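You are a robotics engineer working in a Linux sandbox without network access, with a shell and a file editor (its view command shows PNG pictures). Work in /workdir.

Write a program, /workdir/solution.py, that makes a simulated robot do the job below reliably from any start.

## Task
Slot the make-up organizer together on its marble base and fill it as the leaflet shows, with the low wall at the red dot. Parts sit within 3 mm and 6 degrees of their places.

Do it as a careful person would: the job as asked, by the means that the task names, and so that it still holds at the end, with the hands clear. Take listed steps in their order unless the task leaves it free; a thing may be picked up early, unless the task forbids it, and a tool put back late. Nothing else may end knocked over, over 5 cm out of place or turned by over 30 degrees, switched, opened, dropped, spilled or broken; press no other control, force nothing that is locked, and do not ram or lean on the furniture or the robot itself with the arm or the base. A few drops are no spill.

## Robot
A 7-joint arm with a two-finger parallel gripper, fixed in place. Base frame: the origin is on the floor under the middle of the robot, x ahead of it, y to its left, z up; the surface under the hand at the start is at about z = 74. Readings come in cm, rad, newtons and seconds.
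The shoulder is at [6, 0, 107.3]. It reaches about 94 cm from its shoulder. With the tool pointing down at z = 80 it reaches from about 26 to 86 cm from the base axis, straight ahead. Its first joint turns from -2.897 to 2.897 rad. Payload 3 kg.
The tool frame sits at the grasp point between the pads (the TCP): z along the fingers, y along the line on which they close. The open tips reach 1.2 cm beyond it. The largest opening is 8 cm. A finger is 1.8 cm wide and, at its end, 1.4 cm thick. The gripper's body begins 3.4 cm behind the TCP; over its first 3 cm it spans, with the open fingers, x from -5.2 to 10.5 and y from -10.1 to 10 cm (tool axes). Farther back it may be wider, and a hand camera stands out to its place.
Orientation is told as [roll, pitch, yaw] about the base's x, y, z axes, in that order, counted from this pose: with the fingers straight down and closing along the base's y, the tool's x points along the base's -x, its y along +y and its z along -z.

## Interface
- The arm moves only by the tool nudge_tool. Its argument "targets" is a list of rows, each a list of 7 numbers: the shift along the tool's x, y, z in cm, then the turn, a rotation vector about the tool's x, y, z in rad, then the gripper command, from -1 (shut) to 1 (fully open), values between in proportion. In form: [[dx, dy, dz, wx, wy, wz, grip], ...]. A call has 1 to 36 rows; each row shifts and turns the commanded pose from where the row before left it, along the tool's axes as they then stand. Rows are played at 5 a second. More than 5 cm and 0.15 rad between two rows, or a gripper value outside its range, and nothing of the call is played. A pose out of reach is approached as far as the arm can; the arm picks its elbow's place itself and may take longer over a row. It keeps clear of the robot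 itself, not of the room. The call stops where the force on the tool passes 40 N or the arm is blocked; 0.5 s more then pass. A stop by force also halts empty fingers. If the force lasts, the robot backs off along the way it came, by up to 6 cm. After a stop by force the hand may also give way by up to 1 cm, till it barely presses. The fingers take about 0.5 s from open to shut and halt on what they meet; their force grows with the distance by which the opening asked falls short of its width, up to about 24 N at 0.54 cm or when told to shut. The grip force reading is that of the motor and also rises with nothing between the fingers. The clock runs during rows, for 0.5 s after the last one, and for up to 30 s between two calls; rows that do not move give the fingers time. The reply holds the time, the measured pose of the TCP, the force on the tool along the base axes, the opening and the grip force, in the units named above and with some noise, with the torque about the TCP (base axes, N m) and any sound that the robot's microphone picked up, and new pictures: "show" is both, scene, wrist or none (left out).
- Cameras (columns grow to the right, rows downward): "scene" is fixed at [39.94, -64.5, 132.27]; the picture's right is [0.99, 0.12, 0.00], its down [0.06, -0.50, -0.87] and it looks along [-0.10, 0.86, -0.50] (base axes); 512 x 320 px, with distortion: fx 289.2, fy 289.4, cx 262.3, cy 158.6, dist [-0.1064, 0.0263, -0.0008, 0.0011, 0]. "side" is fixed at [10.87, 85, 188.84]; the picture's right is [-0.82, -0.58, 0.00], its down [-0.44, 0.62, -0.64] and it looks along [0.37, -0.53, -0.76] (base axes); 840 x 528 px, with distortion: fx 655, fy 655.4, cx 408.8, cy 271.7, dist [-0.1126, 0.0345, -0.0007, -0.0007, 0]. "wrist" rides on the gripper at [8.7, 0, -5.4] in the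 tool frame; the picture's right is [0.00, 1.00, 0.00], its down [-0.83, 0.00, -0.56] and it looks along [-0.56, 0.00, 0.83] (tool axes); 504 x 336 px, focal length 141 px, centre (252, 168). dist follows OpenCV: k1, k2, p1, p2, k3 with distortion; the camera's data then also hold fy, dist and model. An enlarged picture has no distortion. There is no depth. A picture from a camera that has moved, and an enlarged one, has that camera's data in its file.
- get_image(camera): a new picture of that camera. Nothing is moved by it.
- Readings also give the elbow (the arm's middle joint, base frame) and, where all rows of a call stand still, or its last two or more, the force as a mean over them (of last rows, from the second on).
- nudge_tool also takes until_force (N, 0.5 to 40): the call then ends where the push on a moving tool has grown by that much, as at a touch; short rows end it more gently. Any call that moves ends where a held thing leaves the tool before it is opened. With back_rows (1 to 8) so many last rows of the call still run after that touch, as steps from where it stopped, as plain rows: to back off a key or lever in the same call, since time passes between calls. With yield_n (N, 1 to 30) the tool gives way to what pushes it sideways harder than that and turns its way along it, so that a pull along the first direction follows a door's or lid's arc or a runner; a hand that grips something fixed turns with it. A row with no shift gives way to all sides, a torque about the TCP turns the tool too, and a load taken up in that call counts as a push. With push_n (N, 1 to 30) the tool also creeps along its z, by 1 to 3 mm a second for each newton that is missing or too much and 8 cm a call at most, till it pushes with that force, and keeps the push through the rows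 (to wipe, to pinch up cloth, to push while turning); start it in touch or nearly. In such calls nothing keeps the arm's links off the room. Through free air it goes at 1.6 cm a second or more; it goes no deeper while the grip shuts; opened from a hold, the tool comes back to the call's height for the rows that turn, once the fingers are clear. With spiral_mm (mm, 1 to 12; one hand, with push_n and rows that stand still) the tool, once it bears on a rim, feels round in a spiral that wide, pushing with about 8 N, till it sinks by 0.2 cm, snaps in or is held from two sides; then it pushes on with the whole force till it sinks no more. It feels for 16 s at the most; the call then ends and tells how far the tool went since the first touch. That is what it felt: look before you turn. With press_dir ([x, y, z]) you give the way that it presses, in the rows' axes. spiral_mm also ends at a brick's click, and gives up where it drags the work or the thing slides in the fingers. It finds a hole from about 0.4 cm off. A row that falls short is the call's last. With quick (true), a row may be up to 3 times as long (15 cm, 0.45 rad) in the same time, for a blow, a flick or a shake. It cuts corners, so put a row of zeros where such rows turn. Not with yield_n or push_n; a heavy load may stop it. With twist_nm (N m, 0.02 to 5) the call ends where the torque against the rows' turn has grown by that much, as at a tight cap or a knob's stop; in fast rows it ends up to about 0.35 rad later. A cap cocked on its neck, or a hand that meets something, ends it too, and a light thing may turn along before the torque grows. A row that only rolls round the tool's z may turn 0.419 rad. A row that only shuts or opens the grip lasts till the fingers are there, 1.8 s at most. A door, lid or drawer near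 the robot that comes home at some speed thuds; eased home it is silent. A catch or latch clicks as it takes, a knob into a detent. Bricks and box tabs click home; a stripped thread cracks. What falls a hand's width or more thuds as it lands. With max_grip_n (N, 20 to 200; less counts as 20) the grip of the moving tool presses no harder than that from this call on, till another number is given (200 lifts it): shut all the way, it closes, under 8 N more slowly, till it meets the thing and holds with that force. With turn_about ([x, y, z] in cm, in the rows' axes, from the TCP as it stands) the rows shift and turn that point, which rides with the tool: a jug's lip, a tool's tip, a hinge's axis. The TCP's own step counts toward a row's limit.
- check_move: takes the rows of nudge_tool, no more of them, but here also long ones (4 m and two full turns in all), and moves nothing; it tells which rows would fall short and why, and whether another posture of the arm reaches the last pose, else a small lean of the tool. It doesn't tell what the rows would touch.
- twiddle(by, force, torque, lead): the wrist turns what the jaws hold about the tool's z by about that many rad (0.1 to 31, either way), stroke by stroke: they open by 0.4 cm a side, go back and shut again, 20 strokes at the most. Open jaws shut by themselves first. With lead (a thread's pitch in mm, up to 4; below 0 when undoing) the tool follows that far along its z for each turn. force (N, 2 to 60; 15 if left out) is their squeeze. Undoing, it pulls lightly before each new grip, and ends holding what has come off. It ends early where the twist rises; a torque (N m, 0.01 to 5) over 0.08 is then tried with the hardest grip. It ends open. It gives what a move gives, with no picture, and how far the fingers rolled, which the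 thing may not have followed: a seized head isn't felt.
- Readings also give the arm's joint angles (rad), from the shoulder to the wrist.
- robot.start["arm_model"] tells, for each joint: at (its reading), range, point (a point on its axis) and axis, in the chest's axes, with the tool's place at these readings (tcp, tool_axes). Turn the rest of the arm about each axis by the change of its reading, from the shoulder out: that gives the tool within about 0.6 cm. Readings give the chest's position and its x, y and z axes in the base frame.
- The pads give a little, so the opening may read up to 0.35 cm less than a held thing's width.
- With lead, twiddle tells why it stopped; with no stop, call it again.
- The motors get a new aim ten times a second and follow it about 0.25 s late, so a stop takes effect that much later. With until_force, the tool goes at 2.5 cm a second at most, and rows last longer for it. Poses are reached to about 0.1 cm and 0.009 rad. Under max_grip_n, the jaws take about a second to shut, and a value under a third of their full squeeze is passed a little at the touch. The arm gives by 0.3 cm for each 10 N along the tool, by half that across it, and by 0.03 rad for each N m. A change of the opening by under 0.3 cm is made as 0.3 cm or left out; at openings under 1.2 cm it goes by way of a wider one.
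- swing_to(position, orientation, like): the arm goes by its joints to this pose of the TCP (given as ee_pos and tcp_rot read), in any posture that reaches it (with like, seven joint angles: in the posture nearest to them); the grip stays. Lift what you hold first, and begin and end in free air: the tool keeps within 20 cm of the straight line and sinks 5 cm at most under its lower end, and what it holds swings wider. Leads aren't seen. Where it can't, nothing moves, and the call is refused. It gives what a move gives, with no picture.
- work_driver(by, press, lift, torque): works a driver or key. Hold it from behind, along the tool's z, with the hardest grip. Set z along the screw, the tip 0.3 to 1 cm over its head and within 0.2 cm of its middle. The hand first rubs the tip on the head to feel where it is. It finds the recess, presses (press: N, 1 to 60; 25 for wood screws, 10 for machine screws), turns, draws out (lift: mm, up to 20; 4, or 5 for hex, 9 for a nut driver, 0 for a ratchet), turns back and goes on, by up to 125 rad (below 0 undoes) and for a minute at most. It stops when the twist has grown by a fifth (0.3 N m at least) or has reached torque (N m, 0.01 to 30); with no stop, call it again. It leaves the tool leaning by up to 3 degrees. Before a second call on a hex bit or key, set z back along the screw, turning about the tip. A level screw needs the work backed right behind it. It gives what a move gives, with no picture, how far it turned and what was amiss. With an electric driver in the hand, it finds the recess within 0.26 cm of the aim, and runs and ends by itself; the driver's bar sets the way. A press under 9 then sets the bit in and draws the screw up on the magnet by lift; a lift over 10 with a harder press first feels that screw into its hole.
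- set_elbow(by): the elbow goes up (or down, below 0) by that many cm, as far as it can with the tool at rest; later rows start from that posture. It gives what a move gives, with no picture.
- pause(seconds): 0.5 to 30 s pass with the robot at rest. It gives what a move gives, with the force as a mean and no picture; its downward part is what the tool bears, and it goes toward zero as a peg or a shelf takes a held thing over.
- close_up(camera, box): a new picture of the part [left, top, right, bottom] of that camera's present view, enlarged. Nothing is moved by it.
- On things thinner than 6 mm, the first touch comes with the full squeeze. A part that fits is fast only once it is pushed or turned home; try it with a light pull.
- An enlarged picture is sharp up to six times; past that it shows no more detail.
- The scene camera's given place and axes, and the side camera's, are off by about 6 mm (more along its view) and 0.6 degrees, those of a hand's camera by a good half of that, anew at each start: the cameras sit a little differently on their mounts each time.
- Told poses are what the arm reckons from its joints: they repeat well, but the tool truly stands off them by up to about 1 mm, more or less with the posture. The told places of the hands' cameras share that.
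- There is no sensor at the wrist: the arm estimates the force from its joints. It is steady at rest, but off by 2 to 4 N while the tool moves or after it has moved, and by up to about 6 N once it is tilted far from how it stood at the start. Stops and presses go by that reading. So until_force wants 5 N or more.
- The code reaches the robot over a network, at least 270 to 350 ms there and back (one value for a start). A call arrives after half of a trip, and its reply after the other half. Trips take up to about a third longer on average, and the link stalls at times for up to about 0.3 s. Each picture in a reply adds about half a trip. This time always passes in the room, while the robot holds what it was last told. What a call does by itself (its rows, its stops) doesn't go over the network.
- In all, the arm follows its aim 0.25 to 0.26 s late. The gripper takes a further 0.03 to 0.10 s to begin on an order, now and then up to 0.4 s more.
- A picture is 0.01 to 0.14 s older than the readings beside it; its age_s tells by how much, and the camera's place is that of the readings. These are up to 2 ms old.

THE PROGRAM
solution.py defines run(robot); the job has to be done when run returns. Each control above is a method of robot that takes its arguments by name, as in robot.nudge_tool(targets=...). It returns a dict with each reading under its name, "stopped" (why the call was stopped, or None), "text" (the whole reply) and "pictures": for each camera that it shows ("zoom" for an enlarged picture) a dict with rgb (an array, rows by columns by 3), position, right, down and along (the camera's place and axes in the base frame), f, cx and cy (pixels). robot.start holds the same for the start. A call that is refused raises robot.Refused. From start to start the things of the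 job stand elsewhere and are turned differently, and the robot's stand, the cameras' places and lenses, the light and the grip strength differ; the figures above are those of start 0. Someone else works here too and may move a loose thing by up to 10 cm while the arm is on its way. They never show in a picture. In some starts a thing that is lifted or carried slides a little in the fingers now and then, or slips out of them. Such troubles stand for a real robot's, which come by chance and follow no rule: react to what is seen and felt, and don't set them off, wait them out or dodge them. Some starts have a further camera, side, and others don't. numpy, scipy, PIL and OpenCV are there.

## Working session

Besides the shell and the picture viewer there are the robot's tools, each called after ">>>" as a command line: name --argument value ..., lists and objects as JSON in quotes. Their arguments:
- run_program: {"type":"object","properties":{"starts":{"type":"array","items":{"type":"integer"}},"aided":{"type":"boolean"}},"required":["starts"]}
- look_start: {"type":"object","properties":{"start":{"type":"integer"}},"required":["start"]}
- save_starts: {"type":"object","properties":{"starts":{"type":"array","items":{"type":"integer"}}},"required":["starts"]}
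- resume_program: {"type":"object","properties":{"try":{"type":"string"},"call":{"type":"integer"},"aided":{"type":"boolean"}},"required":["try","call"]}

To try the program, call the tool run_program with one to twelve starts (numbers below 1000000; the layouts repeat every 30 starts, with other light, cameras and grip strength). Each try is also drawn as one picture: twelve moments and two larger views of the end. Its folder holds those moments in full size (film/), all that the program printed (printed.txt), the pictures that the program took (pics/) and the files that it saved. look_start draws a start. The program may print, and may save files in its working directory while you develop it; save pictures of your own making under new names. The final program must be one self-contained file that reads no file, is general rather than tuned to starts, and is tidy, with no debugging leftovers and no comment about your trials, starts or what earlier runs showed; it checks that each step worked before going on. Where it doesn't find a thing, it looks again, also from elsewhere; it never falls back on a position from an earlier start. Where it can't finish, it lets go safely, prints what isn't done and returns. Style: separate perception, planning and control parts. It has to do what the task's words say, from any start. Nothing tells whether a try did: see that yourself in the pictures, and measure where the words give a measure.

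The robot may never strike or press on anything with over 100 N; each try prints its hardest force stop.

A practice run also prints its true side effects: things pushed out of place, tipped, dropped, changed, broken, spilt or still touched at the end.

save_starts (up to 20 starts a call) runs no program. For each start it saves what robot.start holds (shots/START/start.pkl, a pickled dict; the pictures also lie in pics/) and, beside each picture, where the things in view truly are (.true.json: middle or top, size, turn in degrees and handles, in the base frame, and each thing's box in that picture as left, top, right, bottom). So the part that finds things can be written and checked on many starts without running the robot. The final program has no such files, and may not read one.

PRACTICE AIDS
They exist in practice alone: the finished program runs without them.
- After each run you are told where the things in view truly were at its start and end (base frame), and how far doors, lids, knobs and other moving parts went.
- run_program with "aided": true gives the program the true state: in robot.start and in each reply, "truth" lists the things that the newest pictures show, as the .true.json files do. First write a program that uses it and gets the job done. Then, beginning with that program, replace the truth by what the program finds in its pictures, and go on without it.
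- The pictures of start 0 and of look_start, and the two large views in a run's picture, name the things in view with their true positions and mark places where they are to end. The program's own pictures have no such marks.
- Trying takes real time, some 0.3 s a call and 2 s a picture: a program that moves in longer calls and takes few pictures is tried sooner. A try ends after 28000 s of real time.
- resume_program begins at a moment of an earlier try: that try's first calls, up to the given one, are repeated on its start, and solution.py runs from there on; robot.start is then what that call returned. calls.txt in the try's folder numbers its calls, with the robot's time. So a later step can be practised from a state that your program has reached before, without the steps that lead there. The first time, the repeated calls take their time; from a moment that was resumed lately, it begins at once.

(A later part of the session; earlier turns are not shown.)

View /workdir/pics/a.png

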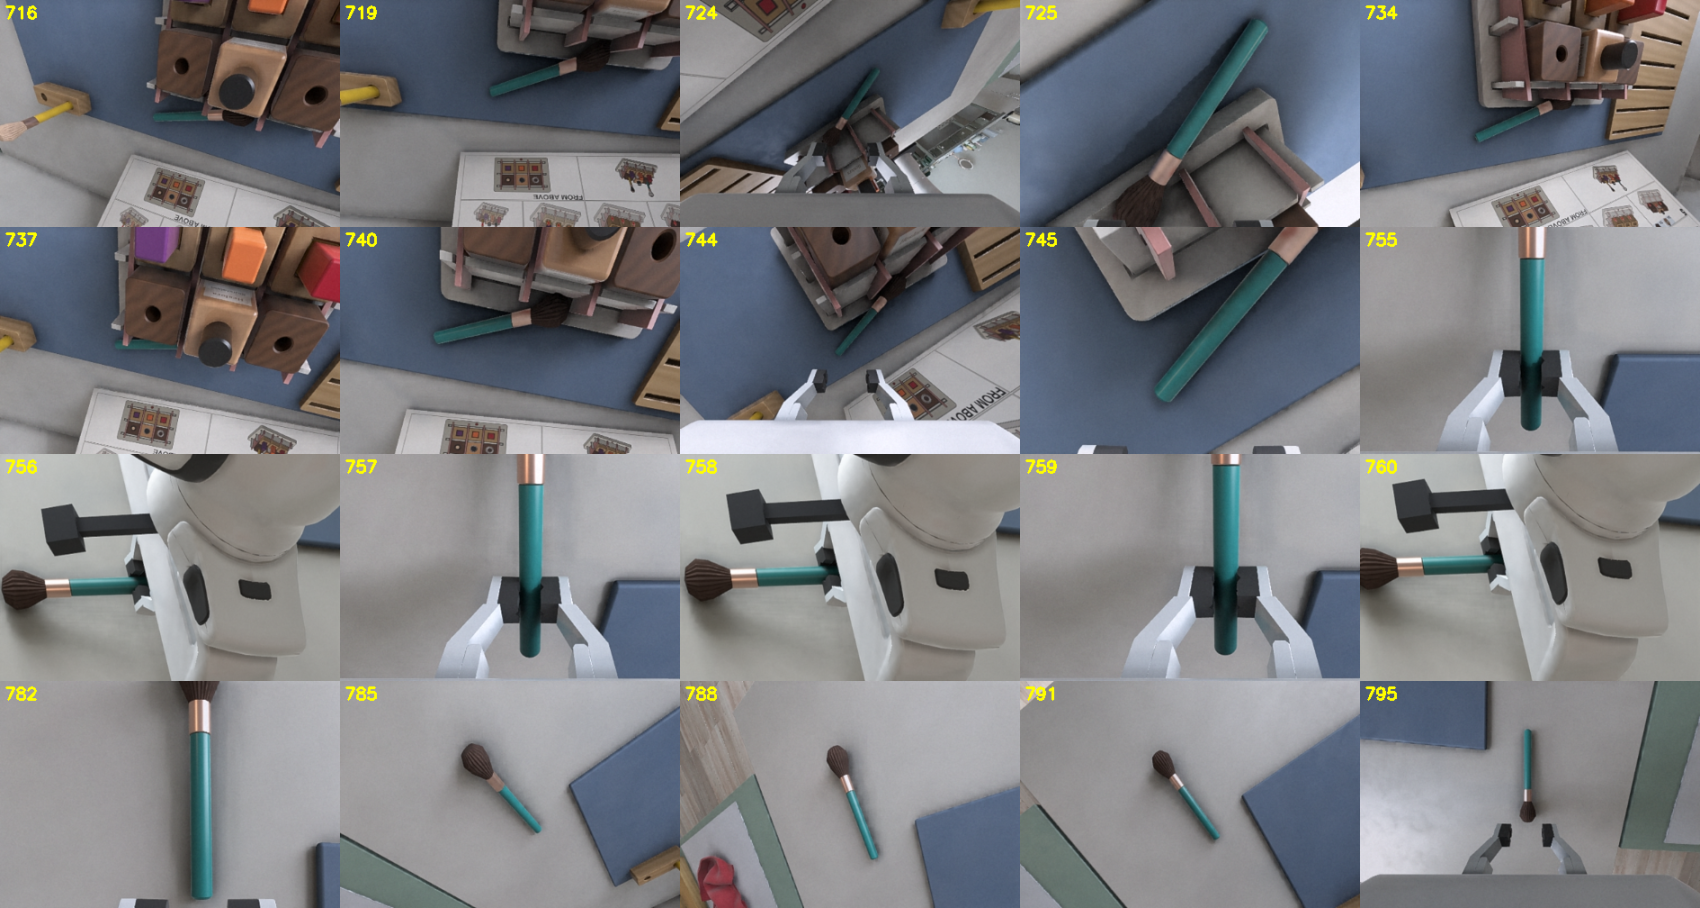

